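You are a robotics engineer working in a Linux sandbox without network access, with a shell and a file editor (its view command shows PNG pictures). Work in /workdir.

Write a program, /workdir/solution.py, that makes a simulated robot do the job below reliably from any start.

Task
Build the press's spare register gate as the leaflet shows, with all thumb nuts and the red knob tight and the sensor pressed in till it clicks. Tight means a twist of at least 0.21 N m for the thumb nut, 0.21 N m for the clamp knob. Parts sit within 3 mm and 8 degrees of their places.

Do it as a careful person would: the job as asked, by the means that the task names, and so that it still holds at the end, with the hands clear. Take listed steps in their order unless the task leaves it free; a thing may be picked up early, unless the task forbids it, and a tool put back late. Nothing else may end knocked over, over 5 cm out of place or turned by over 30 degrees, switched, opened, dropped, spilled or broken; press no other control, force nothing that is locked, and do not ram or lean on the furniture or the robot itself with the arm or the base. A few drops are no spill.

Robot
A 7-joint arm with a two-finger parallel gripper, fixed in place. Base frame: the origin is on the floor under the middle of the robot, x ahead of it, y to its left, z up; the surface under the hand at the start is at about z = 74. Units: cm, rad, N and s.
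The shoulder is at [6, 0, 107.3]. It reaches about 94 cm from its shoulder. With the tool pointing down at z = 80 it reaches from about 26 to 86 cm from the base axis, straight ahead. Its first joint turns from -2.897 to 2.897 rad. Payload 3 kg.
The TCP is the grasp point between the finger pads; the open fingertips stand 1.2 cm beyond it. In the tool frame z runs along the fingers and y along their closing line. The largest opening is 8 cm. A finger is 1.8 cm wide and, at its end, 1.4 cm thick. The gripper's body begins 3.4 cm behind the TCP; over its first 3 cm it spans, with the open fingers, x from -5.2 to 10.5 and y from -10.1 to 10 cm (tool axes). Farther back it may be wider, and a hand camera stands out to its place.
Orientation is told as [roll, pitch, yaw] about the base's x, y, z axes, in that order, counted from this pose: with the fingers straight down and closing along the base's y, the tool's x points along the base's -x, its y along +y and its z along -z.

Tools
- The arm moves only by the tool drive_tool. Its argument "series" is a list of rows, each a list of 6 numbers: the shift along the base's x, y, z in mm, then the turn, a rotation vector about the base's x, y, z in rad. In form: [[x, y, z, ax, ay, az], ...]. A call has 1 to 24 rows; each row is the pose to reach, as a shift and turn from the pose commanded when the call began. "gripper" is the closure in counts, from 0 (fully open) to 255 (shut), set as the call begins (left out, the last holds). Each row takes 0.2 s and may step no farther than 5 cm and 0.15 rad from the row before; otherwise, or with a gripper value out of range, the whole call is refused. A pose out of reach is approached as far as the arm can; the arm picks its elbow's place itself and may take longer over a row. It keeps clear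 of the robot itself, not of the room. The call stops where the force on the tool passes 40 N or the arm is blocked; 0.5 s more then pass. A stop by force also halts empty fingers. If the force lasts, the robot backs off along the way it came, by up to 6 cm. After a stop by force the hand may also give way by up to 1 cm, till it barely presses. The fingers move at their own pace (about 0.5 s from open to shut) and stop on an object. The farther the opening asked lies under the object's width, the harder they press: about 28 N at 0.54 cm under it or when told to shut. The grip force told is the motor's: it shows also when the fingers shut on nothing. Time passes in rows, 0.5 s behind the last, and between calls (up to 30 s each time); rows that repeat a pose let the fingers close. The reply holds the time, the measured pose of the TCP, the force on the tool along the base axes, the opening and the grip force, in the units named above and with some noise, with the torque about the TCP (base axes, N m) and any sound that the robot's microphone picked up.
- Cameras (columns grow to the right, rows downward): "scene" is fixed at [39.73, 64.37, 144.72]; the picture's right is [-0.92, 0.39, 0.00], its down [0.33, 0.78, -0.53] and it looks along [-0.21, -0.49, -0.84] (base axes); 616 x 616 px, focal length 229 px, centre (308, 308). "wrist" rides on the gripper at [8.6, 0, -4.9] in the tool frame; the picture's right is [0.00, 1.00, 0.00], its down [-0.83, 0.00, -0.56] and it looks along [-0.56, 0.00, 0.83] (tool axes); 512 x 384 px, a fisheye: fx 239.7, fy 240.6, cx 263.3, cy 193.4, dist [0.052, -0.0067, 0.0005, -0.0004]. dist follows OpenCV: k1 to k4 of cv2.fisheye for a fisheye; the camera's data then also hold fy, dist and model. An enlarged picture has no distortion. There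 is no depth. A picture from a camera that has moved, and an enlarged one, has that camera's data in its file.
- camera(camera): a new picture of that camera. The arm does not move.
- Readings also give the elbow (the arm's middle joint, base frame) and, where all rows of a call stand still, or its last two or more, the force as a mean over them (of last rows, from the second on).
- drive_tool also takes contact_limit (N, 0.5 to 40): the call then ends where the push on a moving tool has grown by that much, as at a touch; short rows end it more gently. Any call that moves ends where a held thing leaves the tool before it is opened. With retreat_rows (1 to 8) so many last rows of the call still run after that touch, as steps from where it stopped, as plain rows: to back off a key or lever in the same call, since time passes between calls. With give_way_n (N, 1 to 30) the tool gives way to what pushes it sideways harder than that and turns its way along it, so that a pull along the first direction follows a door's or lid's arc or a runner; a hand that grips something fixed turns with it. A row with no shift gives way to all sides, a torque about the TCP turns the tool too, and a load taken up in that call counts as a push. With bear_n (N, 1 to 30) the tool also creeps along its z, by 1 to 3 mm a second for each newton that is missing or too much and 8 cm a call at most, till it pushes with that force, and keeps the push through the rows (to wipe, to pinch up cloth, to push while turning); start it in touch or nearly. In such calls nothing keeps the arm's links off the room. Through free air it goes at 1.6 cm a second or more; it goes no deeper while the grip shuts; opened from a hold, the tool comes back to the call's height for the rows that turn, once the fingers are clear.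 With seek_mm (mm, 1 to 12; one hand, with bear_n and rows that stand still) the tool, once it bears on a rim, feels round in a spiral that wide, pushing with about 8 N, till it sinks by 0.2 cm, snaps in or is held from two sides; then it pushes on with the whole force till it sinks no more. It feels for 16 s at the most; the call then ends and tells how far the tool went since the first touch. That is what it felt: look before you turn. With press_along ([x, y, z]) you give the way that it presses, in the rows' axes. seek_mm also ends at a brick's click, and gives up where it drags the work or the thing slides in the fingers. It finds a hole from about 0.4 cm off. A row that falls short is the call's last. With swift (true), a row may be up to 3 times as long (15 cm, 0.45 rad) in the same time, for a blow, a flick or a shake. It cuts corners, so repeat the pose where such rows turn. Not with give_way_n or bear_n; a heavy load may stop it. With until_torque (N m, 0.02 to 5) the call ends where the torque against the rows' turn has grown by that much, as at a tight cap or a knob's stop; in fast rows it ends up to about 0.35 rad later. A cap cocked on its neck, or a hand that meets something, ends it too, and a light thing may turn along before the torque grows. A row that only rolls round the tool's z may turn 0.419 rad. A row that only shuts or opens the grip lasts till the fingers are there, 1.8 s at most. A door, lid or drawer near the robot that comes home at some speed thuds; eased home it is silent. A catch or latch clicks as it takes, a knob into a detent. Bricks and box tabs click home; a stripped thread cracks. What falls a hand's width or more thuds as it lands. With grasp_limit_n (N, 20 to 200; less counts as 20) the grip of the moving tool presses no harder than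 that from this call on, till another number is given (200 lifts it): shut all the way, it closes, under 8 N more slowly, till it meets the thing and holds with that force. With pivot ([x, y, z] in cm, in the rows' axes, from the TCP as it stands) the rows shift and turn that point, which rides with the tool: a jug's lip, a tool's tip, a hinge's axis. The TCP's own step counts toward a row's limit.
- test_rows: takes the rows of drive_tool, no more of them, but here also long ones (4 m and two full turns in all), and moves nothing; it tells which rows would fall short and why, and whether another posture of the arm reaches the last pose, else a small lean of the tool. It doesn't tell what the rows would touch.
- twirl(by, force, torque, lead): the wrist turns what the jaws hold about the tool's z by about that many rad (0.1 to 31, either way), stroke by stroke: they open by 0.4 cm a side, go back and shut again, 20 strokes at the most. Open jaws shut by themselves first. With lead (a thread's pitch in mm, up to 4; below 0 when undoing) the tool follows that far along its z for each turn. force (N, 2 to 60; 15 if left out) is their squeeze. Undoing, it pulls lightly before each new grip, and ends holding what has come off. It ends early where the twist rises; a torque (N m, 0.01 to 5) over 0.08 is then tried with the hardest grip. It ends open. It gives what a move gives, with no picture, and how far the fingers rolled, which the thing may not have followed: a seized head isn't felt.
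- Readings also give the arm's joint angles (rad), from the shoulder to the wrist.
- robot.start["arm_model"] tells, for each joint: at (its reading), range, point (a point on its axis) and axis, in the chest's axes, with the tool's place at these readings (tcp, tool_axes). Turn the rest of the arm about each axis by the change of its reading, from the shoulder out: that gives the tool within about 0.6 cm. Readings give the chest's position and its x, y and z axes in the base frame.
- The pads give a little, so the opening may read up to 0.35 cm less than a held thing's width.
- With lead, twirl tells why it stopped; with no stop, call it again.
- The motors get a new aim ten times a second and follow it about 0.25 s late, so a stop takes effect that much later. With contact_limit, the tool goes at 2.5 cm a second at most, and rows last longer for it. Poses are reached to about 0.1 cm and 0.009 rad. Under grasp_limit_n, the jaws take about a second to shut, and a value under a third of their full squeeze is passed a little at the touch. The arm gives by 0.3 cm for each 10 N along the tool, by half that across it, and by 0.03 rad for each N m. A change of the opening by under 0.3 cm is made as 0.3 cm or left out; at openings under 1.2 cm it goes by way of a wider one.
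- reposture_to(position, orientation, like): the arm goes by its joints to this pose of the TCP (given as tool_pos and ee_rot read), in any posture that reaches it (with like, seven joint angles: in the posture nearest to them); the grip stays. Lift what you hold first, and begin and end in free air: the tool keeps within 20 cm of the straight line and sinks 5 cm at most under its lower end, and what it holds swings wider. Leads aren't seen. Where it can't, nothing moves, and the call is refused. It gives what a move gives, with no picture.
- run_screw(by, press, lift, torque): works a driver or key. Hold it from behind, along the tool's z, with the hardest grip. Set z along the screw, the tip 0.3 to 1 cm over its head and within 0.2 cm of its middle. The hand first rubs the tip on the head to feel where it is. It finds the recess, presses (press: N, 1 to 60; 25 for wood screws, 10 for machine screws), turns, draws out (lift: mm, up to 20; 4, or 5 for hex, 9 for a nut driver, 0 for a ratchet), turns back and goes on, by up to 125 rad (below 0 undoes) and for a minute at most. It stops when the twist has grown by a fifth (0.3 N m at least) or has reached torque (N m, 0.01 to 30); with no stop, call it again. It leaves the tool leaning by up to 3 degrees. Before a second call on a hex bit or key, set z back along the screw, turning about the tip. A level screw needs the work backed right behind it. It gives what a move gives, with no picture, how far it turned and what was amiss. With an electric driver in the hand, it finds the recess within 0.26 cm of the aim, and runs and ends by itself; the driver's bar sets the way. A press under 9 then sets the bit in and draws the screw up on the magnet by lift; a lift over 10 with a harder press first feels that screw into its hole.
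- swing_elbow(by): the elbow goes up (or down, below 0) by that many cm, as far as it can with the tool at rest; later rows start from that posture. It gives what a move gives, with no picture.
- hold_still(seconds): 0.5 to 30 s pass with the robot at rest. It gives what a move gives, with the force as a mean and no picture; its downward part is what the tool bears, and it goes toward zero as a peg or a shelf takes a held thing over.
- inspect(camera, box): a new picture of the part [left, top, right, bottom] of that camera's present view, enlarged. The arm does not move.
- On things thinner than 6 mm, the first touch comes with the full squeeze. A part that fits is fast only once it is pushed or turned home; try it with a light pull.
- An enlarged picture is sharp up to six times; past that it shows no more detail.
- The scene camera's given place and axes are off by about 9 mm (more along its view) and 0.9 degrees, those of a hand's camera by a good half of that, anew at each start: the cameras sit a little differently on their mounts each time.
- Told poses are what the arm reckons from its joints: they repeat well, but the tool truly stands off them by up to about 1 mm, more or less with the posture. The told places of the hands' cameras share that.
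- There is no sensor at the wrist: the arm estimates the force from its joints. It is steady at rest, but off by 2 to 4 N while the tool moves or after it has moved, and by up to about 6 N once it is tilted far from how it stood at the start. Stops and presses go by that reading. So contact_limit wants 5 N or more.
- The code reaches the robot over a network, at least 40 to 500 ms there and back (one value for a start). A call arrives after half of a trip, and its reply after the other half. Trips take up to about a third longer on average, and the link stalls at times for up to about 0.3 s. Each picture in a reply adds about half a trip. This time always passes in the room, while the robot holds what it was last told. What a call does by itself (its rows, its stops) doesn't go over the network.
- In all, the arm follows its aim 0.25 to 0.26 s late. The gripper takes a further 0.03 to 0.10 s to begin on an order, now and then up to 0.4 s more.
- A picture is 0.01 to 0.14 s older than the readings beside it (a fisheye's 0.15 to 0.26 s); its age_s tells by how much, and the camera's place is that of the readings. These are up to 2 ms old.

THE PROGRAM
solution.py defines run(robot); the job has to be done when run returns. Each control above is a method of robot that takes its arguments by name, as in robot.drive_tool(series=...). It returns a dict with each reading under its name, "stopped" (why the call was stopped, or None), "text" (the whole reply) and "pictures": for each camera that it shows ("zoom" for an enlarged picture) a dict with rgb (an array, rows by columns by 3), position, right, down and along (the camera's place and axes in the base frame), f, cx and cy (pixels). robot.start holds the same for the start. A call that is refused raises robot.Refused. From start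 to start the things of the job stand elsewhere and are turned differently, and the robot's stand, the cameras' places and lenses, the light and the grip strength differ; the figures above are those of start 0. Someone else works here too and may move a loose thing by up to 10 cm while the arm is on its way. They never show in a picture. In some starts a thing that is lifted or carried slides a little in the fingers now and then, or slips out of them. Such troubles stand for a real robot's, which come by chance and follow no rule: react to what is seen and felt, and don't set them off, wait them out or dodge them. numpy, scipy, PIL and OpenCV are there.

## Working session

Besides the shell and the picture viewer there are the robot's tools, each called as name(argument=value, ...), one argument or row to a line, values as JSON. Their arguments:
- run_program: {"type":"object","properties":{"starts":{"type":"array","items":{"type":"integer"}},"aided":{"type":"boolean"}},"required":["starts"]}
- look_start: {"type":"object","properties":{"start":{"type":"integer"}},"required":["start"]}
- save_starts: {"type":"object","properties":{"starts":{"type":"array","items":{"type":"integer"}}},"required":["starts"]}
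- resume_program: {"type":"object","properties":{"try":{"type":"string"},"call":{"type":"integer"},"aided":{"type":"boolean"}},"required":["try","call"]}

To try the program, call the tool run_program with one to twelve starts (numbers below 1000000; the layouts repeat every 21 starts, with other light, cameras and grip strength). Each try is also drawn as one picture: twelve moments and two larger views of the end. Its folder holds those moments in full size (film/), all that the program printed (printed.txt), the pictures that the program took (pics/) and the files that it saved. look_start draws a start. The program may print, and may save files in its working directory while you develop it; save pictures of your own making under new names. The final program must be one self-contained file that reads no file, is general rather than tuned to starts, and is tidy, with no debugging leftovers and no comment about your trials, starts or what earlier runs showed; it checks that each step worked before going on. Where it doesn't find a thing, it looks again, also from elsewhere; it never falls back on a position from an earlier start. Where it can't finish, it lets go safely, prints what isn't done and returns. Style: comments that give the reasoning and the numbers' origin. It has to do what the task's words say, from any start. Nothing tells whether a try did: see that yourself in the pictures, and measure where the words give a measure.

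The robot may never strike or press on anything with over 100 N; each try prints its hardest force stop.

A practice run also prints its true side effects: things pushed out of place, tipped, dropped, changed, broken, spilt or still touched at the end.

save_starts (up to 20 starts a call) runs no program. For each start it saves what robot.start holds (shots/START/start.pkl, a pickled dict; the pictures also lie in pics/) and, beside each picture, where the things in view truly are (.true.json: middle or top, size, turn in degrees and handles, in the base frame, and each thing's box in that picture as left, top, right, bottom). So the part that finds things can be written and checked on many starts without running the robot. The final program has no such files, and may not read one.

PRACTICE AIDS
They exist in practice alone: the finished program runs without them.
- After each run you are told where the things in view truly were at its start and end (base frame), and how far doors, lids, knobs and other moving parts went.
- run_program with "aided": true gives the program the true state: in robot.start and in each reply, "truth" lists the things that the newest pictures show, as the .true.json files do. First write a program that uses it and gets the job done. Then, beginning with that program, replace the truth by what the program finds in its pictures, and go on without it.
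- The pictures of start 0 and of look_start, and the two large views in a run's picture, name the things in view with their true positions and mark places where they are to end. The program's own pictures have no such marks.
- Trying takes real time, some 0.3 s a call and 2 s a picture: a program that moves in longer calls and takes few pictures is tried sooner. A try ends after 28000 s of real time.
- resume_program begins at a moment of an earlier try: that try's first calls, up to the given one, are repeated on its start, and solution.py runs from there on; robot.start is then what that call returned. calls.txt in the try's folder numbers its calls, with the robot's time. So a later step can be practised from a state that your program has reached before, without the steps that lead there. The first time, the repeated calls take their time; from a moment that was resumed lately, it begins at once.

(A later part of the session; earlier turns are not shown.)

```bash
cd /workdir && cat src/60_survey* && cat src/70_job*
```

```text
# ---------------------------------------------------------------- getting about and looking round
# Turn against the base, pitch and distance of the views that calibrate the camera: turns of over a
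# quarter circle show its sideways error, and the pitches its error in height.
CALIBRATION_VIEWS = ((-1.2, 0.1, 30), (0, 0.55, 29), (1.3, 0.1, 30), (2.6, 0.25, 29), (1.3, 0.45, 29), (0, 0, 32))
# Spots in the gate's frame whose pictures, each 40 cm wide, cover the bench within the arm's reach.
SURVEY_SPOTS = ((-4, 36), (14, 24), (14, -8), (18, -38), (-8, -42), (-12, -18), (-12, 10))
AROUND = (-1.2, 0.8, 2.8)               # turns of the hand, a third of a circle apart, that its last joint allows


def view_pose(point, distance, yaw, pitch):
    """The tool's pose that has the point in the middle of the picture."""
    return shift(*point) @ turn(z=yaw) @ turn(y=pitch) @ DOWN @ shift(*-apply(CAMERA, (0, 0, distance)))


class Surveyor:
    def __init__(self, robot):
        self.arm = Arm(robot)
        self.scene = None
        self.held = None                # the thing in the hand,
        self.grip = None                # its pose in the tool's frame,
        self.width = None               # and the opening on it
        self.spot = None                # where the hand was last at work

    def carried_points(self):
        pts = hand_points(round(self.arm.opening, 1))
        return pts if self.held is None else np.vstack([pts, apply(self.grip, self.held.shape.skin(0.6))])

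    def route(self, corners):
        """Poses through these polar ones, three to a row, lifted 1.5 cm clear of all that is in the way.

        They also keep 5 cm over the bench, higher than any part that someone may have moved.
        """
        path = [unpolar(corners[0])]
        for a, b in zip(corners, corners[1:]):
            # Rows of at most 4 cm and 0.13 rad.
            d = b - a
            rows = max(norm(d[:3] * (max(a[1], b[1]), 1, 1)) / 4, (abs(d[0] + d[3]) + norm(d[4:])) / 0.13)
            path += [unpolar(v) for v in np.linspace(a, b, 3 * int(rows) + 4)[1:]]
        path = np.array(path)
        if self.scene is not None:
            relief = Relief(self.scene, self.scene.base.middle, 0.5, (1.5,), [self.held])
            relief.widened[0] = np.maximum(relief.widened[0], self.scene.bench + 3.5)
            need = path[:, 2, 3] + 1.5 - relief.gaps(path, self.carried_points())[0]
            need = np.maximum(path[:, 2, 3], maximum_filter1d(need, 5))
            path[:, 2, 3] = np.minimum(np.maximum.accumulate(need), np.maximum.accumulate(need[::-1])[::-1])
        return path[::3]

    def way(self, goal):
        """The rows to the goal: straight up, over whatever is in the way, and straight down."""
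        arm = self.arm
        a, b = polar(arm.aim), polar(goal)
        path = self.route([a, b])
        if arm.slack(path).min() < 0.1:
            # Only from 45 to 62 cm off the shoulder can the hand take every turn and lean.
            easy = [np.r_[v[0], np.clip(v[1], 45, 62), v[2:]] for v in (a, b)]
            path = max(path, self.route([a, *easy, b]), key=lambda p: np.minimum(arm.slack(p) - 0.1, 0).sum())
        poses = [arm.aim]
        for k, corner in enumerate(list(path) + [goal]):
            if norm(between(poses[-1], corner)) > 0.05:
                if 0 < k < len(path):
                    poses += line(poses[-1], corner, 4.5, 0.14)
                else:           # at either end the arm gets a row to catch up, so that it cuts no corner
                    poses += [poses[-1]] * (k > 0) + line(poses[-1], corner, 2.5) + [corner]
        return poses[1:] + [goal, goal]

    def travel(self, goal):
        arm = self.arm
        if arm.wound() > (1.2 if self.held is None else 2.0):
            note("unwind first", np.array(arm.joints))  # DEV
            arm.unwind()
        there = arm.follow(self.way(goal))
        if not arm.stopped and (not there or (abs(arm.joints[4]) > 1.9 and arm.joints[5] < 0)):
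            note("unwind", there, np.array(arm.joints), polar(goal))  # DEV
            arm.unwind()
            arm.follow(self.way(goal))
        self.track()
        if norm(between(arm.tool, goal)) > 0.5:
            raise Trouble(f"a move ended early ({(arm.stopped or 'out of reach').split(';')[0]})")

    def track(self):
        if self.held is not None:
            self.held.pose = self.arm.tool @ self.grip

    def shoot(self, pose, point, radius):
        self.travel(pose)
        time.sleep(0.3)                 # a picture may be 0.26 s old, and the arm has to stand by then
        return self.arm.picture(point, radius)

    def look_at(self, point, distance, radius, views, thing=None):
        """Pictures of that point from different places, one for each of the views as far as the arm gets there.

        A view is the hand's turn and pitch, and is kept as nearly as its reach and a free sight of the thing allow.
        At a pitch of 0.6 the camera would look straight down.
        """
        bearing = np.arctan2(point[1], point[0] - SHOULDER[0])
        sides, pitches = np.reshape(np.meshgrid(np.arange(-1.6, 3.3, 0.4), (0.45, 0.25, 0.05, -0.15, -0.35)), (2, -1))
        poses = np.array([view_pose(point, distance, bearing + a, b) for a, b in zip(sides, pitches)])
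        free = Relief(self.scene, point, 0.5, (2.5,)).gaps(poses, self.carried_points())[0] > 2.5
        free &= self.arm.slack(poses) > 0.2
        hidden = np.array([2 * self.scene.hidden(thing, pose) if thing else 0 for pose in poses])
        pics, eyes = [], (poses @ CAMERA)[:, :3, 3]
        for side, pitch in views:
            if free.any():
                k = np.where(free, 0.4 * np.abs(sides - side) + np.abs(pitches - pitch) + hidden, np.inf).argmin()
                pics.append(self.shoot(poses[k], point, radius))
                free &= norm(eyes - eyes[k], axis=1) > 0.2 * distance
        return pics

    def examine(self, thing):
        """Close, slanting pictures of a thing from three sides."""
        radius = thing.shape.size / 2 + 3
        return self.look_at(thing.middle, max(20, 2 * radius), radius, [(side, 0.05) for side in AROUND], thing)

    def verify(self, thing, pics=None):
        """Measures a doubtful thing closely.  Tells whether it is there, and keeps it in the scene only then."""
        scene, seen = self.scene, thing.pose
        pics = pics or self.examine(thing)
        # From one side alone, even a drawing may pass for a part.
        thing.pose, merit = scene.study(thing, pics) if len(pics) > 1 else (seen, 0)
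        note("verify", thing.kind.name, apply(inv(scene.base.pose) @ seen, thing.shape.middle), apply(inv(scene.base.pose), thing.middle), thing.pose[2, :3], merit, truly(thing))  # DEV
        if pics: show("verify", pics, [thing])  # DEV
        thing.studied = merit > 0.45
        if not thing.studied:
            scene.disbelieve(thing, seen)
        return thing.studied

    def try_places(self, kind, poses):
        for pose in poses:
            if self.scene.missing(kind):
                self.scene.things.append(Thing(kind, pose))
                self.verify(self.scene.things[-1])

    def take_in(self, view, first=False):
        """Brings the scene up to date; the likeliest places of a part that is still missing get a close look."""
        scene = self.scene
        for thing in scene.recheck(view):
            self.verify(thing)
        for thing in scene.discover(view):
            if not first:               # it may have fallen, and a nut upside down looks much the same from above
                self.verify(thing)
        scene.mask(view.pics)
        if first:
            self.try_places(FINGER, scene.slots())
        for kind in COUNTS:
            if scene.missing(kind):
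                found = scene.find(kind, view, scene.missing(kind) + 2, kind.rests)
                self.try_places(kind, [pose for merit, pose in found if merit > 0.15])
        scene.map_clutter(view)

    def find_base(self):
        """Finds the base in the first picture, else in a sweep from side to side, and calibrates on it."""
        arm = self.arm
        for bearing in (None, 0, 0.6, 1.2, -0.6, -1.2):
            if bearing is None:
                pic = arm.develop(arm.robot.start["pictures"]["wrist"])
            else:
                self.travel(unpolar((bearing, 42, BENCH + 38, 0, 0, 0.2)))
                pic = arm.develop(arm.robot.camera(camera="wrist")["pictures"]["wrist"])
            found = spot_base(pic)
            if not found or found[0][1] < 0.45:
                continue
            base, pics = found[0][0], []
            for yaw, pitch, distance in CALIBRATION_VIEWS:
                middle = apply(base, (0, 0, 3))
                pose = view_pose(middle, distance, yaw_of(base) + yaw, pitch)
                if arm.slack(pose[None])[0] > 0.1:
                    pics.append(self.shoot(pose, middle, 0.52 * distance))
            mount, base, misfit = calibrate(pics, base)
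            note("calibrated", mount[:3, 3], base[:3, 3], misfit, len(pics))  # DEV
            if len(pics) >= 4 and misfit < 1.2:
                arm.mount, self.scene = mount, Scene(base, pics)
                return pics
        raise Trouble("the gate's base was not found")

    def survey(self, pics=()):
        """Looks over the whole bench."""
        scene = self.scene
        pics = list(pics)
        for spot in SURVEY_SPOTS:
            pics += self.look_at(apply(scene.base.pose, (*spot, 0)), 37, 18.5, [(0, 0.45)])
        corners = apply(scene.base.pose, [(x, y, 0) for x in (-28, 36) for y in (-60, 54)])[:, :2]
        view = TopView(pics, corners.min(0), corners.max(0), scene.bench + 1)
        first = scene.outline is None
        if first:
            scene.map_bench(view)
        self.take_in(view, first)

    def look_round(self, point):
        """Looks at what lies within 15 cm of a point, from above and from two sides because the towers hide much."""
        point = np.array([*point[:2], self.scene.bench])
        if pics := self.look_at(point, 34, 18, ((-1.2, 0.25), (0.4, 0.45), (2.0, 0.25))):
            self.take_in(TopView(pics, point[:2] - 16, point[:2] + 16, point[2] + 1))

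    def search(self):
        """Looks ever more widely for as long as any part is missing."""
        scene = self.scene
        if scene.missing(*COUNTS):
            self.survey()
        if scene.missing(*COUNTS):
            scene.ghosts = []
        for spot in ((0, 8), (0, -8)) + SURVEY_SPOTS:
            if scene.missing(*COUNTS):
                self.look_round(apply(scene.base.pose, (*spot, 0)))


# ---------------------------------------------------------------- the job
LEAD = 0.125 / (2 * np.pi)      # cm per rad, measured on the studs
TWIST = 0.35                    # N m: the 0.21 asked for, and the error of the arm's reading
# How far over its seat a part is let go: nuts where they meet the thread, the sensor on its catch.
WAITING = {NUT: 0.85, KNOB: 0.85, SENSOR: 0.3}
ATTEMPTS = 8                    # for each step


class Job(Handler):
    def __init__(self, robot):
        super().__init__(robot)
        self.built = {}                 # seat's name: the thing in it
        self.done = set()               # the seats whose parts are also made fast, where they need to be

    def carrier(self, seat):
        return self.scene.base if seat.on is None else self.built[seat.on]

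    def goal(self, seat):
        return self.carrier(seat).pose @ seat.pose

    def note_seated(self, seat, thing):
        if seat.kind not in WAITING:    # it lies flat on its seat, whose height is known better than a picture tells
            thing.pose = moved(self.goal(seat), between(self.goal(seat), thing.pose) * (1, 1, 0, 0, 0, 1))
        thing.seated, self.built[seat.name] = True, thing

    def forget(self, seat):
        """The part counts as loose again."""
        self.built.pop(seat.name).seated = False
        self.done.discard(seat.name)

    def sits(self, seat, thing, pics, home=False):
        """Measures the thing in these pictures, and tells whether they show it in that seat, or right `home`."""
        if not pics:
            return False
        goal, blockers = self.goal(seat), self.scene.blockers(thing)
        pose, support = refit(thing.shape, thing.pose, pics, np.array([0.1, 0.1, 0.07, 0.02, 0.02, 0.02]),
                              (0.25, 0.25, 1.3, 0, 0, 0), blockers)
        x, y, z = apply(pose, thing.shape.middle) - apply(goal, thing.shape.middle)
        colour = self.scene.colour_match(thing.kind, pose, pics, blockers)
        note("sits", seat.name, support, colour, np.array([x, y, z]), between(goal, pose)[3:], truly(Thing(thing.kind, pose)))  # DEV
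        show("sits", pics, [Thing(thing.kind, pose)])  # DEV
        high = 0.25 + (0 if home else WAITING.get(seat.kind, 0))
        # The task allows 3 mm and 8 degrees.
        placed = np.hypot(x, y) < 0.3 and -0.3 < z < high and norm(between(goal, pose)[3:5]) < 0.14
        if support < 0.5 or colour < 0.2 or not placed:
            return False
        thing.pose = pose
        return True

    def confirm(self, seat, thing, pics, home=False):
        """Like sits, but in doubt it looks again from other sides."""
        return self.sits(seat, thing, pics, home) or self.sits(seat, thing, self.examine(thing), home)

    def insert(self, seat):
        """Brings the part in the hand over its seat, lowers it in and lets go."""
        arm, scene, thing, carrier = self.arm, self.scene, self.held, self.carrier(seat)
        self.spot = self.goal(seat)[:3, 3]
        for _ in range(4):
            planner, grip = Planner(arm, scene, thing), self.grip
            if seat.kind in SCREWED:        # this grip only serves at the top of the thread
                price, spin, stroke = planner.arc(shift(z=0.3) @ self.goal(seat), self.width, inv(grip))
            else:
                price, spin = planner.place(self.goal(seat), self.width, inv(grip), arm.tool)
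            if price == np.inf:
                raise Trouble(f"the {thing.kind.name} lies badly in the hand")
            self.travel(shift(z=seat.entry + 1.0) @ self.goal(seat) @ spin @ inv(grip))
            pics = [self.check_grip()]
            if displacement(thing.shape, grip, self.grip) > 0.3:
                continue
            # The seat is measured from where the part was, so that the camera's errors cancel.
            pics.append(arm.picture())
            seen = fit(carrier.shape, carrier.pose, pics, np.array([0.1, 0.1, 0.05, 0.002, 0.002, 0.004]),
                       (0.25, 0.15, 0.08, 0.08), scene.blockers(carrier))[0]
            goal = seen @ seat.pose @ spin
            note("carrier", goal[:3, 3] - (self.goal(seat) @ spin)[:3, 3], between(carrier.pose, seen)[3:])  # DEV
            show("hover", pics, [thing, Thing(carrier.kind, seen)])  # DEV
            arm.glide(shift(z=seat.entry + 0.25) @ goal @ inv(self.grip), 0.3, rest=2)
            if self.lower(shift(z=WAITING.get(seat.kind, 0)) @ goal, 0.2):
                break
        else:
            raise Trouble(f"the {thing.kind.name} does not go in")
        if seat.kind in SCREWED:            # a first stroke under a light push starts it on the thread
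            arm.drive(arm.rolls(stroke), bear_n=6)
        self.let_go(0 if seat.kind in SCREWED else 3)
        thing.pose = shift(z=WAITING.get(seat.kind, 0)) @ goal @ inv(spin)
        if not self.confirm(seat, thing, [arm.picture(thing.middle, min(thing.shape.size / 2 + 2, 9))]):
            raise Trouble(f"the {thing.kind.name} is not in its seat")
        self.note_seated(seat, thing)

    def tighten(self, seat):
        """Runs the nut down stroke by stroke, in the arc that the towers leave free, until it is tight.

        The pads slip round a nut at 0.35 to 0.55 N m, by the grip's strength: more than is asked for,
        and less than harms the thread.  The twist is felt only roughly; so when it has risen three times,
        a last round of strokes turns through all the thread that a picture may still show, and 2 rad more.
        """
        arm, thing, goal = self.arm, self.built[seat.name], self.goal(seat)
        (_, _, z), _, width, _ = HOLDS[thing.kind][0]
        grasp = shift(z=z + 0.55) @ DOWN
        price, spin, stroke = Planner(arm, self.scene, thing).arc(goal, width, grasp)
        if price == np.inf:
            raise Trouble(f"there is no room to turn the {seat.name}")
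        start, height = goal @ spin @ grasp, max(thing.pose[2, 3] - goal[2, 3], 0)
        if norm((arm.tool - shift(z=height) @ start)[:3, 3]) > 0.6:
            arm.set_opening(width + 2 * PLAY)
            self.travel(shift(z=height) @ start)
        rises, turned, ahead, last = 0, 0, 10, False
        while turned < 100:                 # well over twice the thread's length
            back = polar(arm.aim)[3] - polar(start)[3]
            arm.follow(arm.rolls(back) + [shift(z=height) @ start], gripper=counts(width + 2 * PLAY))
            if ahead <= 0 or rises == 3:
                thing.pose = shift(z=height) @ goal
                if not self.sits(seat, thing, [arm.picture(thing.middle, 3)]):
                    self.forget(seat)
                    raise Trouble(f"the {seat.name} is not on its stud")
                height = max(thing.pose[2, 3] - goal[2, 3], 0)
                if last:
                    break
                last, rises = rises == 3 and height < 0.25, rises % 3
                ahead = height / LEAD + 2 if last else 10
            before = arm.tool
            if turned > 10 and height > 0.7:            # it has not taken the thread yet
                arm.set_opening(0)
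                arm.drive(arm.rolls(stroke), bear_n=6)
            else:
                arm.drive(arm.rolls(stroke), gripper=255, until_torque=2 * TWIST if last else TWIST)
            rolled, risen = abs(between(before, arm.tool)[5]), "torque" in (arm.stopped or "")
            if arm.stopped or rises or last: note("  stroke", rolled, (arm.stopped or "")[-75:-40], arm.force, arm.torque[2], arm.opening, height)  # DEV
            rises += risen and not last and height < 0.3 and arm.opening > width - 0.45
            height, turned = max(height - LEAD * rolled, 0), turned + max(rolled, 0.5)
            ahead -= max(rolled, 1.5 * risen)
            start = shift(*0.3 * (arm.tool - start)[:2, 3]) @ start        # the stud pulls the hand to its axis
        arm.set_opening(width + 2 * PLAY)
        note("  tight", int(last), height, turned, stroke)  # DEV
        arm.rise(3)
        if not last or height > 0.25:
            raise Trouble(f"the {seat.name} does not come tight")

    def press(self, seat):
        """Pushes the sensor home with the shut fingertips, a little harder each time until it clicks."""
        arm, thing, goal = self.arm, self.built[seat.name], self.goal(seat)
        grasp = shift(z=thing.shape.high[2] + 1.2) @ DOWN
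        price, spin = Planner(arm, self.scene, thing).place(goal, 0, grasp, arm.tool)
        if price == np.inf:
            raise Trouble("the hand cannot get over the sensor")
        tool = goal @ spin @ grasp
        arm.set_opening(0)
        self.travel(shift(z=0.8) @ tool)
        for push in (14, 23, 31):           # no push fit takes over 30 N
            touched = not arm.glide(shift(z=-1.3) @ tool, 0.08, contact_limit=push)
            note("pressed", push, between(tool, arm.tool), arm.force, arm.sounds)  # DEV
            arm.glide(shift(z=0.8) @ tool, 1.0, rest=1)
            if not touched or any("snap" in sound or "click" in sound for sound in arm.sounds):
                break
        arm.glide(shift(z=3) @ tool, 1.0, rest=2)
        thing.pose = goal
        if not (touched and self.confirm(seat, thing, [arm.picture(thing.middle, 4)], True)):
            self.forget(seat)
            raise Trouble("the sensor did not go home")

    def choose(self, seat):
        """The next move toward that seat, or None if the fingers cannot get at a part for it."""
        arm, scene, goal = self.arm, self.scene, self.goal(seat)
        planners = [Planner(arm, scene, thing) for thing in scene.loose([seat.kind])]
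        plan = min(filter(None, (p.carry(p.thing.pose, goal) for p in planners)), key=lambda p: p.price, default=None)
        if plan is None or plan.price > DETOUR:
            plan = next(filter(None, (p.detour(goal) for p in planners)), plan)
        # First of all, parts are moved that lie on the base, or that this step would shut in.
        later = copy.copy(scene)
        later.things = scene.things + [Thing(seat.kind, goal)]
        for thing in scene.loose():
            near = norm((thing.middle - goal[:3, 3])[:2]) < 12 + seat.kind.shape.size / 2
            if near and not (plan and plan.thing is thing):
                planner, effort = Planner(arm, scene, thing), Planner(arm, later, thing).effort(thing.pose)
                if scene.on_base(thing) or (effort > DETOUR and effort > planner.effort(thing.pose) + 1):
                    if away := planner.cheapest(thing.pose, planner.stages()):
                        return away
        return plan

    def install(self, seat):
        for _ in range(8):
            if seat.name in self.built:
                break
            if not self.scene.loose([seat.kind]):
                raise Lost(f"no {seat.kind.name} is in sight")
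            plan = self.choose(seat)
            if plan is None:
                self.dislodge(self.scene.loose([seat.kind])[0])
                continue
            note("plan", plan.thing.kind.name, plan.price, plan.thing.middle, "pitch", np.degrees(np.arccos(-(plan.thing.pose @ plan.grasp)[2, 2])), plan.stage is not None and plan.stage[:3, 3])  # DEV
            if not self.take(plan):
                continue
            if plan.stage is None:
                self.insert(seat)
            elif not self.set_down(plan.stage):
                self.put_away()
        if seat.name not in self.built:
            raise Trouble(f"no {seat.kind.name} came to lie so that it could be put in")
        self.spot = self.goal(seat)[:3, 3]
        if seat.kind in SCREWED:
            self.tighten(seat)
        if seat.kind is SENSOR:
            self.press(seat)
        self.done.add(seat.name)

    def free_hand(self):
        """Leaves the hand empty and out of touch."""
        self.track()
        if self.held is not None and not self.holding():
            self.spot = self.held.middle
            self.scene.things.remove(self.held)
            self.held = None
        self.arm.rise(4, contact_limit=15)
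        if self.held is not None:
            thing = self.held
            self.put_away()
            self.spot = thing.middle

    def recover(self, seat):
        """After a mishap: frees the hand and finds out where things are now, looking ever more widely."""
        scene, goal = self.scene, self.goal(seat)
        self.free_hand()
        self.arm.set_opening(8)
        if self.spot is not None:
            at_seat = seat.name not in self.built and norm((self.spot - goal[:3, 3])[:2]) < 3
            if at_seat and scene.missing(seat.kind):
                scene.things.append(Thing(seat.kind, goal))         # it may have fallen into its seat
            for thing in scene.loose():
                if norm((thing.middle - self.spot)[:2]) < 3:
                    pics = self.examine(thing)
                    if at_seat and thing.kind is seat.kind and self.sits(seat, thing, pics):
                        return self.note_seated(seat, thing)
                    self.verify(thing, pics)
            self.look_round(self.spot)
        self.search()

    def persist(self, seat):
        lost = 0
        for attempt in range(ATTEMPTS):
            try:
                if attempt:
                    self.recover(seat)
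                return self.install(seat)
            except Trouble as trouble:
                print(f"{seat.name}: {trouble}")
                lost += isinstance(trouble, Lost)
            if lost == 2:               # two full searches have not turned it up
                break
        raise Trouble(f"the {seat.name} failed {attempt + 1} times")

    def review(self):
        """Looks the gate over; tells whether the parts that nothing shuts in are all still in their seats."""
        middle = apply(self.scene.base.pose, (0, 0, 6))
        self.arm.set_opening(8)
        pics = self.look_at(middle, 30, 16, [(side, 0.25) for side in AROUND])
        for seat in SEATS:
            thing = self.built[seat.name]
            if seat.kind in (FINGER, NUT, SENSOR, PAD, KNOB) and not self.confirm(seat, thing, pics, True):
                print(f"{seat.name}: it is no longer right home")
                self.done.discard(seat.name)
                if not self.sits(seat, thing, pics):
                    self.forget(seat)
        return len(self.done) == len(SEATS)

    def build(self):
        self.survey(self.find_base())
        self.search()
        for _ in range(2):
            for seat in SEATS:
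                if seat.name not in self.done:
                    checkpoint(self, seat.name)  # DEV
                    self.persist(seat)
            checkpoint(self, "review")  # DEV
            if self.review():
                break

    def withdraw(self):
        """Puts down whatever the hand still holds, and leaves it well over the gate."""
        arm = self.arm
        try:
            self.free_hand()
        except Trouble as trouble:
            print(trouble)
            if self.held is not None:       # the nearest support is the safest
                self.touch_down(shift(z=self.scene.bench - arm.aim[2, 3]) @ arm.aim)
        arm.rise(max(BENCH + 30 - arm.tool[2, 3], 1), 2.5)


def run(robot):
    job = Job(robot)
    job = resumed(job)  # DEV
    try:
        job.build()
    except Exception as trouble:        # whatever stopped the job, the hand must not be left holding a part
        print(f"Stopped: {trouble}.")
        if not isinstance(trouble, Trouble): import traceback; print(traceback.format_exc()[-900:])  # DEV
    job.withdraw()
    left = [seat.name for seat in SEATS if seat.name not in job.done]
    print(f"Not done: {', '.join(left)}." if left else "The gate is built.")
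```

```bash
cd /workdir && cat src/65_handle* && sed -n 1,146p src/25_models* && cat src/27_seats* src/00_head*
```

```text
# ---------------------------------------------------------------- handling a part
def displacement(shape, A, B):
    """How far any point of the shape moves from one pose to the other."""
    return norm(apply(A, shape.skin(2.0)) - apply(B, shape.skin(2.0)), axis=1).max()


class Handler(Surveyor):
    def measure(self, thing, grasp):
        """Measures a part from two heights on the way down to it; tells whether it lies where it was known to."""
        arm, scene, known = self.arm, self.scene, thing.pose
        blockers = scene.blockers(thing)
        pics, merit = [arm.picture(thing.middle, thing.shape.size / 2 + 3)], 0
        if scene.hidden(thing, arm.tool) < 0.5:
            thing.pose, merit = scene.locate(thing.kind, known, pics, 1.0, blockers, 0.1)
        elif thing.studied:             # a tower is in the way, so the views from the sides have to do
            merit = 1
        note("far", merit, between(known, thing.pose))  # DEV
        if merit > (0.3 if thing.studied else 0.55):
            if displacement(thing.shape, known, thing.pose) > 0.5:
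                thing.studied = False
                return False
            arm.glide(shift(z=2) @ thing.pose @ grasp @ shift(z=-2), 2.0, rest=2)
            if scene.hidden(thing, arm.tool) > 0.5:
                return True
            pics.append(arm.picture(thing.middle, thing.shape.size / 2 + 1))
            windows = (0.25, 0.15, 0.08, 0.08)
            sigma = np.array([0.3, 0.3, 0.05, 0.005, 0.005, 0.05])
            thing.pose = fit(thing.shape, thing.pose, pics, sigma, windows, blockers)[0]
            merit = fit(thing.shape, thing.pose, pics[1:], 0.03 * FLAT, windows[2:], blockers)[1]
            note("near", merit, between(known, thing.pose), "low", apply(thing.pose, thing.shape.skin(0.5))[:, 2].min() - scene.bench, truly(thing))  # DEV
            show("take", pics, [thing])  # DEV
            if merit > (0.25 if thing.studied else 0.4):
                return True
            arm.rise(HOVER, 2.5)
        show("gone", pics, [thing])  # DEV
        thing.pose = known
        if not self.verify(thing):
            raise Trouble(f"the {thing.kind.name} is not where it was")
        return False

    def take(self, plan):
        """Grips the part and lifts it; returns False if it has moved so far that it needs a new plan."""
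        arm, thing, grasp = self.arm, plan.thing, plan.grasp
        self.spot, arm.sounds = thing.middle, []
        self.scene.misses.append(thing.pose @ grasp)        # till it has worked
        self.travel(shift(z=HOVER) @ thing.pose @ grasp)
        arm.set_opening(plan.width + 2 * plan.play)
        if not self.measure(thing, grasp):
            if norm(thing.middle - self.spot) > 0.4:
                self.scene.misses.pop()
            return False
        tool = thing.pose @ grasp
        arm.follow(line(arm.aim, tool @ shift(z=-2), 0.5) + line(tool @ shift(z=-2), tool, 0.4), contact_limit=7)
        note("down", arm.stopped, between(tool, arm.tool), arm.force)  # DEV
        there = norm(between(tool, arm.tool)[:3]) < 0.3
        if there:
            arm.set_opening(0)
        note("shut", arm.opening, plan.width, arm.force, arm.squeeze)  # DEV
        if not there or not -0.45 < arm.opening - plan.width < 0.25:
            arm.set_opening(max(plan.width + 2 * plan.play, arm.opening))
            thing.escapes += 1
            if thing.escapes == 3:      # it may be a shadow, and the part itself lie elsewhere
                self.scene.disbelieve(thing, thing.pose)
            raise Trouble(f"the fingers did not get hold of the {thing.kind.name}")
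        self.scene.misses.pop()
        # The jaws centre and square the part; the rest of its pose in the hand is as measured.
        off = inv(arm.tool) @ tool
        self.held, self.width, thing.studied, thing.escapes = thing, arm.opening, False, 0
        self.grip = shift(off[0, 3], 0, off[2, 3]) @ turn(y=rotvec(off)[1]) @ inv(grasp)
        for _ in range(4):              # till the camera has a free view of it
            arm.rise(3, 0.8, rest=1)
            self.track()
            if self.scene.hidden(thing, arm.tool) < 0.3:
                break
        self.check_grip()
        return True

    def dislodge(self, thing):
        """Pushes a part out of a corner where the fingers cannot get at it, once it is sure to lie there."""
        arm, scene = self.arm, self.scene
        self.spot = thing.middle
        if thing.studied:
            push = Planner(arm, scene, thing).shove()
            if push is None:
                scene.disbelieve(thing, thing.pose)
                raise Trouble(f"no way was found to take the {thing.kind.name}")
            opening, start, end = push
            arm.set_opening(opening)
            self.travel(shift(z=3) @ start)
            if arm.glide(start, 0.4, contact_limit=7):
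                arm.glide(end, 0.4, contact_limit=10)
            slid = between(start, arm.tool)[:3] * (1, 1, 0)
            note("shoved", opening, arm.stopped, between(start, end), slid, "lean", np.degrees(np.arccos(-start[2, 2])))  # DEV
            arm.glide(shift(*-0.3 * unit(between(start, end)[:3])) @ arm.aim)
            arm.rise(6, rest=1)
            thing.pose = shift(*slid * max(1 - 0.7 / (norm(slid) + 1e-6), 0)) @ thing.pose
        if not self.verify(thing):
            raise Trouble(f"the {thing.kind.name} is not where it was")

    def holding(self):
        return self.held is not None and self.arm.opening > self.width - 0.3

    def check_grip(self):
        """Measures how the part lies in the hand; returns the picture."""
        arm, thing = self.arm, self.held
        self.track()
        if not self.holding():
            raise Trouble(f"the {thing.kind.name} slipped out of the hand")
        pic = arm.picture(thing.middle, min(thing.shape.size / 2 + 1.5, 7))
        # Between the pads a part can only slide, and that mostly downward, or swing about the closing line.
        axes, closing = np.eye(4), arm.tool[:3, 1]
        level = unit(np.cross(closing, (0, 0, 1)))
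        axes[:3, :3] = np.c_[level, closing, np.cross(level, closing)]
        pose, support = refit(thing.shape, thing.pose, [pic], np.array([0.07, 0.03, 0.1, 0.005, 0.03, 0.005]),
                              (0.25, 0, 1.2, 0, 0.4, 0), self.scene.blockers(thing), axes)
        was, thing.pose = thing.pose, pose  # DEV
        note("in hand", support, apply(inv(axes), thing.middle - apply(was, thing.shape.middle)), between(was, pose)[3:] @ closing, arm.opening, truly(thing))  # DEV
        show("hand", [pic], [thing])  # DEV
        if support < 0.4:
            raise Trouble(f"the {thing.kind.name} cannot be made out in the hand")
        self.grip = inv(arm.tool) @ pose
        self.track()
        return pic

    def let_go(self, rise):
        self.arm.set_opening(self.width + 0.1 + 2 * RELEASE)
        self.held = None
        self.arm.rise(rise, rest=2)

    def set_down(self, stage):
        """Sets the part down gently at the stage; tells whether the hand had room for that."""
        arm, thing = self.arm, self.held
        for _ in range(3):
            grip = self.grip
            price, spin = Planner(arm, self.scene, thing).place(stage, self.width, inv(grip), arm.tool, (0, TIP, -TIP))
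            if price == np.inf:
                return False
            self.travel(shift(z=2) @ stage @ spin @ inv(grip))
            self.check_grip()
            if displacement(thing.shape, grip, self.grip) < 0.3:
                break
        self.touch_down(stage @ spin @ inv(self.grip))
        thing.pose = stage
        return True

    def touch_down(self, tool):
        for push in (6, 12):            # a leaning hand may feel 6 N in free air
            self.arm.glide(shift(z=-0.1) @ tool, 0.3, contact_limit=push)
            if self.arm.tool[2, 3] < tool[2, 3] + 0.2:
                break
        self.track()
        note("set down", self.arm.stopped, between(tool, self.arm.tool))  # DEV
        self.let_go(5)

    def put_away(self):
        """Sets what the hand holds on a free spot of the bench, as it best can."""
        arm, thing = self.arm, self.held
        planner = Planner(arm, self.scene, thing)
        stages = sorted(planner.stages(),
                        key=lambda stage: planner.place(stage, self.width, inv(self.grip), arm.tool)[0])
        if not stages:
            raise Trouble(f"there is no room to set the {thing.kind.name} down")
        try:
            self.check_grip()
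            if self.set_down(stages[0]):
                return
        except Trouble:
            if not self.holding():
                raise
        # Its pose in the hand is unknown or awkward: the hand keeps its lean and goes down till it touches.
        low = apply(arm.tool, self.carried_points())[:, 2].min()
        tool = shift(*(apply(stages[0], thing.shape.middle) - thing.middle)[:2], self.scene.bench - low) @ arm.tool
        self.travel(shift(z=3) @ tool)
        self.touch_down(shift(z=-1) @ tool)

    def lower(self, goal, gap):
        """Lowers the part to within `gap` of the goal, feeling for the way in where it meets a rim."""
        arm, thing = self.arm, self.held

        def home():
            self.track()
            return thing.middle[2] - apply(goal, thing.shape.middle)[2] < gap

        tool = goal @ inv(self.grip)
        for first in (True, False):
            arm.glide(shift(*(arm.aim - tool)[:2, 3], -0.1) @ tool, 0.25, contact_limit=6)
            note("lowered", arm.stopped is None, between(tool, arm.tool), arm.force)  # DEV
            if not home():
                self.check_grip()           # it may have slid, and so be lower than it seems
            if first and not home():
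                arm.drive([arm.aim] * 2, bear_n=7, seek_mm=3, press_along=[0, 0, -1])
                note("sought", (arm.stopped or "")[:20], between(tool, arm.tool), arm.force)  # DEV
            if home():
                return True
        return False


# ---------------------------------------------------------------- the things of the job
# All sizes were measured by fitting these outlines to enlarged pictures from several sides.
# The gate's frame: origin on the bench midway between the towers, x from the feed table
# (front) to the rear table, y to the left.
SIDES = (1, -1)


def span(side, a, b):
    return sorted((side * a, side * b))


def tower_top(s):
    """The T-shaped opening: a 1.8 cm pocket for the block and a 1.3 cm slot for the shafts."""
    half = [(0.65, 9.5), (0.65, 10.0), (0.9, 10.0), (0.9, 11.8)]
    path = [(x, s * y, 7.2) for x, y in half] + [(-x, s * y, 7.2) for x, y in half[::-1]]
    return list(zip(path, path[1:]))


BASE = Shape(
    boxes=[(-12.5, 9.1, -15, 15, 0, 0.6), (-12.5, -3.1, -14, 14, 0.6, 3.6), (3.5, 9.1, -14, 14, 0.6, 2.0)]
    + [(-1.5, 1.5, *span(s, 9.5, 14), 0.6, 7.2) for s in SIDES],
    rods=[(-10.3, -11.4, 0.3, 3.6, 6.3), (-5.9, -11.4, 0.28, 3.6, 5.0),
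          (-9.5, 11.4, 0.28, 3.6, 4.9), (-6.7, 11.4, 0.28, 3.6, 4.9)]
    + [r for s in SIDES for r in ((6.7, s * 10.8, 0.3, 2.0, 4.6), (0, s * 13.1, 0.7, 7.2, 10.9),
                                  (0, s * 13.1, 0.3, 10.9, 13.3))],
    lines=[((-12.5, y, 3.6), (-3.1, y, 3.6)) for y in (-6.2, -3.8, 3.8, 6.2)] + tower_top(1) + tower_top(-1),
    hidden=[(-2.9, -0.5, *span(s, 15, 17.4), 0, 0.75) for s in SIDES])


UPRIGHT, FLIPPED, ON_SIDE, ON_END = np.eye(4), turn(x=np.pi), turn(x=np.pi / 2), turn(y=np.pi / 2)


class Kind:
    """A sort of thing: its shape, its colour and the ways it can rest.

    colour is the mean and the spread of its tones against the bench's (see Picture.tones).
    spins is how often it looks the same in a turn about its own z; 0 stands for round.
    """

    def __init__(self, name, shape, colour, spins, rests=(UPRIGHT,)):
        self.name, self.shape, self.spins = name, shape, spins
        self.colour = np.array(colour, float).reshape(2, 3)
        self.cores = [Shape(boxes=[box]) for box in shape.boxes] or [Shape(rods=shape.rods[:1])]    # of that colour
        self.rests = []                 # each with its middle over the origin and its foot at z = 0
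        for rest in rests:
            pts = apply(rest, shape.skin(0.5))
            self.rests.append(shift(*-(pts.min(0) + pts.max(0))[:2] / 2, -pts[:, 2].min()) @ rest)
        self.bench_rests = list(self.rests)

    def yaws(self, rest, step):
        """The turns about the vertical that look different in that rest, `step` cm apart at its ends."""
        if abs(rest[2, 2]) > 0.9:
            period = 2 * np.pi / self.spins if self.spins else 0
        else:
            period = 2 * np.pi if self in (SENSOR, BLOCK, LEAFLET) else np.pi
        n = max(1, int(np.ceil(period * self.shape.size / step)))
        return np.arange(n) * period / n

    def likeness(self, tones):
        return np.exp(-0.5 * (((tones - self.colour[0]) / self.colour[1]) ** 4).sum(-1))


STEEL = (0.2, -0.03, -0.13, 1.0, 0.16, 0.07)
WOOD = (0.0, -0.72, -0.05, 0.8, 0.28, 0.1)
LONG = 10                               # bars and rollers measure over 20 cm, the other parts under 9
SLOTS = (-6, -2, 2, 6)
ROLLER = Shape(rods=[(0, 0, 1.2, -8, 8), (0, 0, 0.6, 8, 11.6), (0, 0, 0.6, -11.6, -8)])

BAR = Kind("head stop bar", Shape(
    boxes=[(-12.4, 12.4, -1.4, 1.4, 0, 1.4)], rings=[(s * 10.8, 0, 1.4, 0.44) for s in SIDES],
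    lines=[l for x in SLOTS for l in rectangle(x - 1.04, x + 1.04, -0.44, 0.44, 1.4)]), STEEL, 2, (UPRIGHT, ON_SIDE))
FINGER = Kind("stop finger", Shape(boxes=[(-1, 1, -0.4, 0.4, 0, 4)], bevel=0.08),       # black, but it mirrors wood
              (-1.1, -0.4, -0.08, 0.65, 0.65, 0.15), 2, (UPRIGHT, ON_SIDE, ON_END))
NUT = Kind("thumb nut", Shape(rods=[(0, 0, 1.3, 0.4, 1.6), (0, 0, 0.75, 0, 0.4)], rings=[(0, 0, 1.6, 0.47)]),
           (-0.6, -0.03, -0.13, 1.3, 0.2, 0.08), 0, (UPRIGHT, ON_SIDE, FLIPPED))
DRIVE = Kind("drive roller", ROLLER, (-0.15, -1.42, -0.03, 0.7, 0.35, 0.15), 0, (ON_END,))
PINCH = Kind("pinch roller", ROLLER, (-1.0, -0.06, -0.12, 0.6, 0.25, 0.1), 0, (ON_END,))
BLOCK = Kind("bearing block", Shape(boxes=[(-0.84, 0.84, -0.84, 0.84, 0, 3.4)], rods=[(0, 0, 0.3, 3.4, 4.3)],
                                    hidden=[(-0.15, 0.15, -0.15, 0.15, 4.3, 4.5)], bevel=0.08),
             (0, -0.45, 0.02, 0.9, 0.28, 0.15), 4, (UPRIGHT, ON_SIDE))
SPRING = Kind("pinch spring", Shape(rods=[(0, 0, 0.8, 0, 2.0)], rings=[(0, 0, 2.0, 0.39)]),
              (-0.3, 0.8, -0.17, 0.9, 0.5, 0.15), 0, (UPRIGHT, ON_SIDE))
BRIDGE = Kind("bridge bar", Shape(
    boxes=[(-14.6, 14.6, -1.2, 1.2, 0, 1.2), (-1.35, 1.35, 1.2, 5.2, 0, 1.2)],
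    rings=[(s * 13.1, 0, 1.2, 0.46) for s in SIDES] + [(0, 3.8, 1.2, 0.68)]), (0.2, -1.05, 0.17, 0.8, 0.45, 0.15), 1)
SENSOR = Kind("sheet sensor", Shape(rods=[(0, 0, 1.1, 3.0, 5.38), (0, 0, 0.54, 0.05, 3.0)],
                                    hidden=[(-0.2, 0.2, -0.2, 0.2, 5.38, 5.55)]),
              (0, -1.5, 0.35, 0.8, 0.55, 0.25), 0, (ON_END, FLIPPED))
PAD = Kind("jogger pad", Shape(boxes=[(-2.5, 2.5, -0.9, 0.9, 0, 2.2)], rings=[(s * 1.4, 0, 2.2, 0.35) for s in SIDES],
                               bevel=0.08), STEEL, 2, (UPRIGHT, ON_SIDE, ON_END))
GUIDE = Kind("side guide", Shape(boxes=[(-3.8, 3.8, -1.18, 1.18, 0, 1.4)], bevel=0.08,
                                 rings=[(s * 2.2, 0, 1.4, 0.38) for s in SIDES]), STEEL, 2, (UPRIGHT, ON_SIDE))
KNOB = Kind("clamp knob", Shape(rods=[(0, 0, 1.5, 0.48, 1.6), (0, 0, 0.75, 0, 0.48)], rings=[(0, 0, 1.6, 0.405)]),
            (-0.3, -1.0, -0.5, 0.9, 0.45, 0.22), 0, (UPRIGHT, ON_SIDE, FLIPPED))

RACK = Kind("rack", Shape(
    boxes=[(-11, 11, -5, 5, 0, 1.8)], rings=[(-7, 2.8, 1.8, 0.67)],
    lines=[l for x in (2.8, 8.4) for l in rectangle(x - 0.93, x + 0.93, 1.87, 3.73, 1.8)]), WOOD, 1)
RACK_SEATS = [shift(x, -2.8, 0.6) for x in (-8.4, -2.8, 2.8, 8.4)]
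CRADLE = Kind("cradle", Shape(
    boxes=[(-11, 11, -5, 5, 0, 0.6)]
    + [(*span(s, 9.6, 11), *y, 0.6, 3.0) for s in SIDES for y in ((-5, -3.65), (-2.35, 2.35), (3.65, 5))]), WOOD, 2)
CRADLE.cores = CRADLE.cores[:1]
for roller in DRIVE, PINCH:
    roller.rests.insert(0, shift(z=2.6) @ ON_END)       # in the cradle's notches
# An A3 board that leans back at 60 degrees, its lower edge 0.7 cm over the bench.
LEAFLET = Kind("leaflet", Shape(boxes=[(0, 29.7, -21, 21, -0.4, 0)], slack=0.8), (0.4, -0.12, -0.1, 0.6, 0.16, 0.07), 1)
LEAFLET.rests = [shift(z=0.7) @ turn(y=-np.pi / 3)]
LEAFLET.cores = [Shape(boxes=[(0, 4, -21, 21, -0.4, 0)])]    # seen from above, only its foot lies where it seems to
STAND = Kind("stand", Shape(boxes=[(0, 20, -21.3, 21.3, -1, 0.4)], slack=0.3), STEEL, 1)      # the plate under it
GATE = Kind("base", BASE, STEEL, 1)
FIXTURES = (GATE, RACK, CRADLE)


# ---------------------------------------------------------------- the hand, in the tool's frame
# From the task's figures, and from side views in the scene camera.
DOWN = np.diag([-1.0, 1, -1, 1])        # the tool's pose at zero roll, pitch and yaw
CAMERA = shift(8.6, 0, -4.9)            # its axes: right, down, along
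CAMERA[:3, :3] = np.array([(0, 1, 0), (-0.8267, 0, -0.5627), (-0.5627, 0, 0.8267)]).T
PALM = [(-2.1, 2.1, -10.2, 10.2, -5.5, -3.4), (-3.0, 3.0, -10.4, 10.4, -11, -5.5), (-5.2, -2.5, -2, 2, -8.4, -4.5),
        (7.2, 11.1, -1.7, 1.7, -8.3, -4.7), (3, 8, -0.6, 0.6, -10, -7)]          # the last two: camera and bracket
WRIST = Shape(boxes=[(-6, 8, -9, 9, -15.5, -10)], rods=[(0, 0, 14, -28, -15.5)])


def finger_boxes(opening):
    h = opening / 2
    return [box for s in SIDES for box in ((-0.9, 0.9, *span(s, h, h + 1.4), -0.7, 1.2),
                                           (-1.0, 1.0, *span(s, h + 0.6, h + 2.1), -1.4, -0.7),
                                           (-1.05, 1.05, *span(s, h + 1.2, h + 2.75), -3.4, -1.4))]


@functools.cache
def hand_shape(opening):
    """As much of the hand as its camera can see."""
    return Shape(hidden=finger_boxes(opening) + PALM[:1], slack=0.15)


@functools.cache
def hand_points(opening):
    """Points on the hand, close enough that no stud fits between those that come near one."""
    palm = Shape(boxes=PALM)
    near = palm.skin(0.55)
    return np.vstack([Shape(boxes=finger_boxes(opening)).skin(0.5), near[near[:, 2] > -6.2] + (0, 0, 0.2),
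                      palm.skin(1.6), WRIST.skin(4.0)])


# ---------------------------------------------------------------- the leaflet's steps
# Each seat: its name, the part, the seat of what carries it (None for the base), the part's pose
# on that, and how far over its seat the part can first touch a stud or a rim.
Seat = collections.namedtuple("Seat", "name kind on pose entry")
ACROSS = turn(z=np.pi / 2)
SIDE_NAMES = ((1, "left"), (-1, "right"))
SEATS = (
    [Seat("head stop bar", BAR, None, shift(6.7, 0, 2.0) @ ACROSS, 2.6)]
    + [Seat(f"{name} bar nut", NUT, None, shift(6.7, s * 10.8, 3.4), 1.2) for s, name in SIDE_NAMES]
    + [Seat(f"stop finger {k + 1}", FINGER, "head stop bar", shift(x), 1.4) for k, x in enumerate(SLOTS)]
    + [Seat("drive roller", DRIVE, None, shift(z=2.4) @ ON_SIDE, 5.4),
       Seat("pinch roller", PINCH, None, shift(z=4.8) @ ON_SIDE, 3.0)]
    + [Seat(f"{name} block", BLOCK, None, shift(0, s * 10.9, 5.4), 1.8) for s, name in SIDE_NAMES]
    + [Seat(f"{name} spring", SPRING, f"{name} block", shift(z=3.4), 1.2) for _, name in SIDE_NAMES]
    + [Seat("bridge bar", BRIDGE, None, shift(z=10.9) @ ACROSS, 2.4)]
    + [Seat(f"{name} bridge nut", NUT, None, shift(0, s * 13.1, 12.1), 1.2) for s, name in SIDE_NAMES]
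    + [Seat("sheet sensor", SENSOR, "bridge bar", shift(0, 3.8, -1.8), 3.0),
       Seat("jogger pad", PAD, None, shift(-8.1, 11.4, 3.6), 1.3),
       Seat("side guide", GUIDE, None, shift(-8.1, -11.4, 3.6), 2.7),
       Seat("clamp knob", KNOB, None, shift(-10.3, -11.4, 5.0), 1.3)])
SCREWED = (NUT, KNOB)
COUNTS = collections.Counter(seat.kind for seat in SEATS)
"""Builds the press's spare register gate as its leaflet shows.

Lengths are in cm, angles in rad, forces in N.
"""
import collections
import copy
import functools
import itertools
import time

import cv2
import numpy as np
from numpy.lib.stride_tricks import sliding_window_view
from scipy.ndimage import maximum_filter1d
from scipy.optimize import least_squares
from scipy.spatial.transform import Rotation

BENCH = 74.0                      # the bench top as the task gives it; refined from the gate's base
SHOULDER = np.array([6.0, 0.0, 107.3])
LENS = (0.052, -0.0067, 0.0005, -0.0004)      # the wrist camera's distortion, from the task
LENS_RADIUS = 262                 # px; farther from its centre the fisheye picture is black
```

```bash
cd /workdir && grep -n "verify\|study\|no way\|found\|gone" runs/044_start47/log.txt | sed -n 1,140p | cut -c1-230
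```

```text
2:[26 53s] found leaflet [21.386  8.007  0.596] [ 0.867 -0.     0.499] 0.858
3:[26 53s] found rack [ 10.783 -30.004   0.003] [ 0.001 -0.001  1.   ] 0.994
4:[26 53s] found drive roller [-5.857 35.171  2.578] [-1.  0.  0.] 0.84
5:[26 53s] found pinch roller [-5.908 41.208  2.55 ] [-1.  0. -0.] 0.881
6:[26 53s] found bridge bar [-1.763 29.484 -0.024] [ 0.    -0.001  1.   ] 0.918
7:[26 53s] found head stop bar [-3.918 19.889  0.026] [-0.  0.  1.] 0.965
8:[26 53s] found side guide [-18.917 -11.403  -0.035] [ 0. -0.  1.] 0.895
9:[26 53s] found jogger pad [ -5.904 -26.814   0.014] [0. 0. 1.] 0.885
10:[26 53s] found sheet sensor [-20.078 -43.206   1.077] [-1.  0.  0.] 0.661
11:[26 53s] found clamp knob [-17.814 -33.875  -0.005] [0. 0. 1.] 0.736
12:[26 53s] found pinch spring [11.312  2.089  0.014] [ 0. -0.  1.] 0.925
13:[26 53s] found pinch spring [-13.45  -23.687  -0.003] [0. 0. 1.] 0.759
14:[26 53s] found bearing block [ -2.608 -38.211   0.001] [-0.  0.  1.] 1.036
15:[26 53s] found bearing block [2.216 0.604 0.605] [-0. -0.  1.] 0.912
16:[26 53s] found thumb nut [ 23.252 -42.893   0.042] [-0.  0.  1.] 0.94
17:[26 53s] found thumb nut [-10.707 -36.754   0.001] [0. 0. 1.] 0.902
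18:[26 53s] found thumb nut [-20.538   4.84   -0.028] [ 0. -0.  1.] 0.869
19:[26 53s] found thumb nut [  0.502 -28.606   0.026] [-0. -0.  1.] 0.821
36:[56 140s] found head stop bar [-3.917 19.93   0.041] [-0.  0.  1.] 0.78
37:[63 160s]   study 0.93 0.915 [ 0.    -0.001  0.004  0.002 -0.001 -0.001]
38:[63 160s] verify head stop bar [-3.918 19.931  0.741] [-3.952 19.911  0.728] [-0. -0.  1.] 0.915 
131:[326 664s]   study 0.046 0.021 [-0.62   0.011 -0.053  0.007  0.232  0.024]
132:[326 664s] verify stop finger [6.765 1.993 4.   ] [6.837 2.053 3.844] [-0. -0.  1.] 0.021 
133:[341 716s]   study 0.0 0.436 [ 0.034  0.015 -0.335  0.057 -0.165 -0.005]
134:[341 716s] verify stop finger [ 7.279 14.274  0.409] [ 7.332 14.31   0.52 ] [-0.  1. -0.] 0.436 
135:[349 744s]   study 0.317 0.239 [-0.221 -0.105 -1.224  0.087 -0.662  0.015]
136:[349 744s] verify stop finger [ 5.351 14.525  1.607] [ 3.481 14.967  1.996] [-0.785 -0.069 -0.615] 0.317 
137:[356 774s]   study 0.353 0.107 [ 0.165  0.364  0.109 -0.243  0.232 -0.025]
138:[356 774s] verify stop finger [-1.439 -8.772  5.599] [ -1.355 -10.92    3.661] [-0.227 -0.239 -0.944] 0.353 
139:[370 808s] found stop finger [ 13.29  -32.631   0.607] [ 0.001 -0.001  1.   ] 0.583
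140:[376 827s]   study 0.045 0.033 [-0.18   0.07  -0.     0.011  0.058 -0.019]
141:[376 827s] verify stop finger [ 13.285 -32.633   2.607] [ 13.113 -32.725   2.797] [ 0. -0.  1.] 0.033 
142:[383 855s]   study 0.576 0.611 [-0.021  0.003 -0.006 -0.001  0.033 -0.004]
143:[383 855s] verify stop finger [-12.57   12.956   0.979] [-11.708  12.339   0.403] [ 0.001 -1.    -0.   ] 0.611 
155:[400 893s] PRINT stop finger 4: no way was found to take the stop finger
156:[415 963s]   study 0.611 0.433 [ 0.08   0.937 -0.027  0.006  0.089 -0.   ]
157:[415 963s] verify stop finger [-12.302   6.315   0.982] [-12.325   4.49    0.92 ] [-0.996 -0.09  -0.005] 0.611 
158:[415 963s] PRINT stop finger 4: no way was found to take the stop finger
159:[431 1037s]   study 0.158 0.148 [ 0.06  -0.084 -0.    -0.082 -0.062  0.019]
160:[431 1037s] verify stop finger [-9.486 14.66   1.581] [-9.287 14.64   1.591] [-1.  0.  0.] 0.148 
161:[438 1066s]   study 0.19 0.123 [-0.083 -0.067 -0.061  0.051  0.033 -0.004]
162:[438 1066s] verify stop finger [-8.741 14.649  1.582] [-9.083 14.621  1.709] [-0.998 -0.051  0.033] 0.19 
163:[445 1094s]   study 0.493 0.504 [-0.002 -0.006  0.012 -0.006  0.    -0.001]
164:[445 1094s] verify stop finger [-11.649  14.376   2.58 ] [-11.727  12.027   0.517] [-0.  1.  0.] 0.504 
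165:[445 1094s] PRINT stop finger 4: no way was found to take the stop finger
166:[461 1166s]   study 0.24 0.207 [ 0.199  0.038 -0.421  0.139  0.212  0.046]
167:[461 1166s] verify stop finger [-2.416 15.186  1.195] [-2.251 15.381  1.183] [-0.  1.  0.] 0.207 
168:[468 1193s]   study 0.038 0.033 [ 0.389  0.009 -0.324  0.033 -0.161  0.037]
169:[468 1193s] verify stop finger [-8.265 13.343  0.385] [-8.494 15.014  1.987] [-0. -0.  1.] 0.033 
170:[475 1221s]   study 0.334 0.262 [ 0.121 -0.217 -0.146  0.074  0.066  0.032]
171:[475 1221s] verify stop finger [-12.485   7.793   0.981] [-12.412   7.79    1.098] [-0.995 -0.067 -0.073] 0.334 
173:[491 1259s] found stop finger [ 6.839 14.484  0.608] [-0.  0.  1.] 0.663
174:[497 1275s]   study 0.222 0.176 [-0.414  0.133  0.03   0.057  0.236  0.033]
175:[497 1275s] verify stop finger [ 6.836 14.484  2.608] [ 6.41  14.675  2.604] [ 0. -0.  1.] 0.176 
176:[504 1307s]   study 0.101 0.092 [-0.222  0.325 -0.007  0.072  0.046 -0.053]
177:[504 1307s] verify stop finger [ 14.556 -37.816   2.606] [ 14.572 -37.454   2.637] [-0. -0.  1.] 0.092 
178:[511 1334s]   study 0.85 0.837 [-0.004 -0.02  -0.005 -0.008  0.001 -0.002]
179:[511 1334s] verify stop finger [10.462 -4.855  0.417] [10.228 -6.015  2.076] [ 0.001 -0.001  1.   ] 0.837 
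309:[749 1799s] found thumb nut [ -1.696 -34.104   0.006] [-0.  0.  1.] 0.956
310:[756 1819s]   study 0.797 0.768 [ 0.002  0.001 -0.002  0.001 -0.001 -0.   ]
311:[756 1819s] verify thumb nut [ -1.698 -34.104   0.806] [ -1.663 -34.091   0.83 ] [-0.  0.  1.] 0.768 
```

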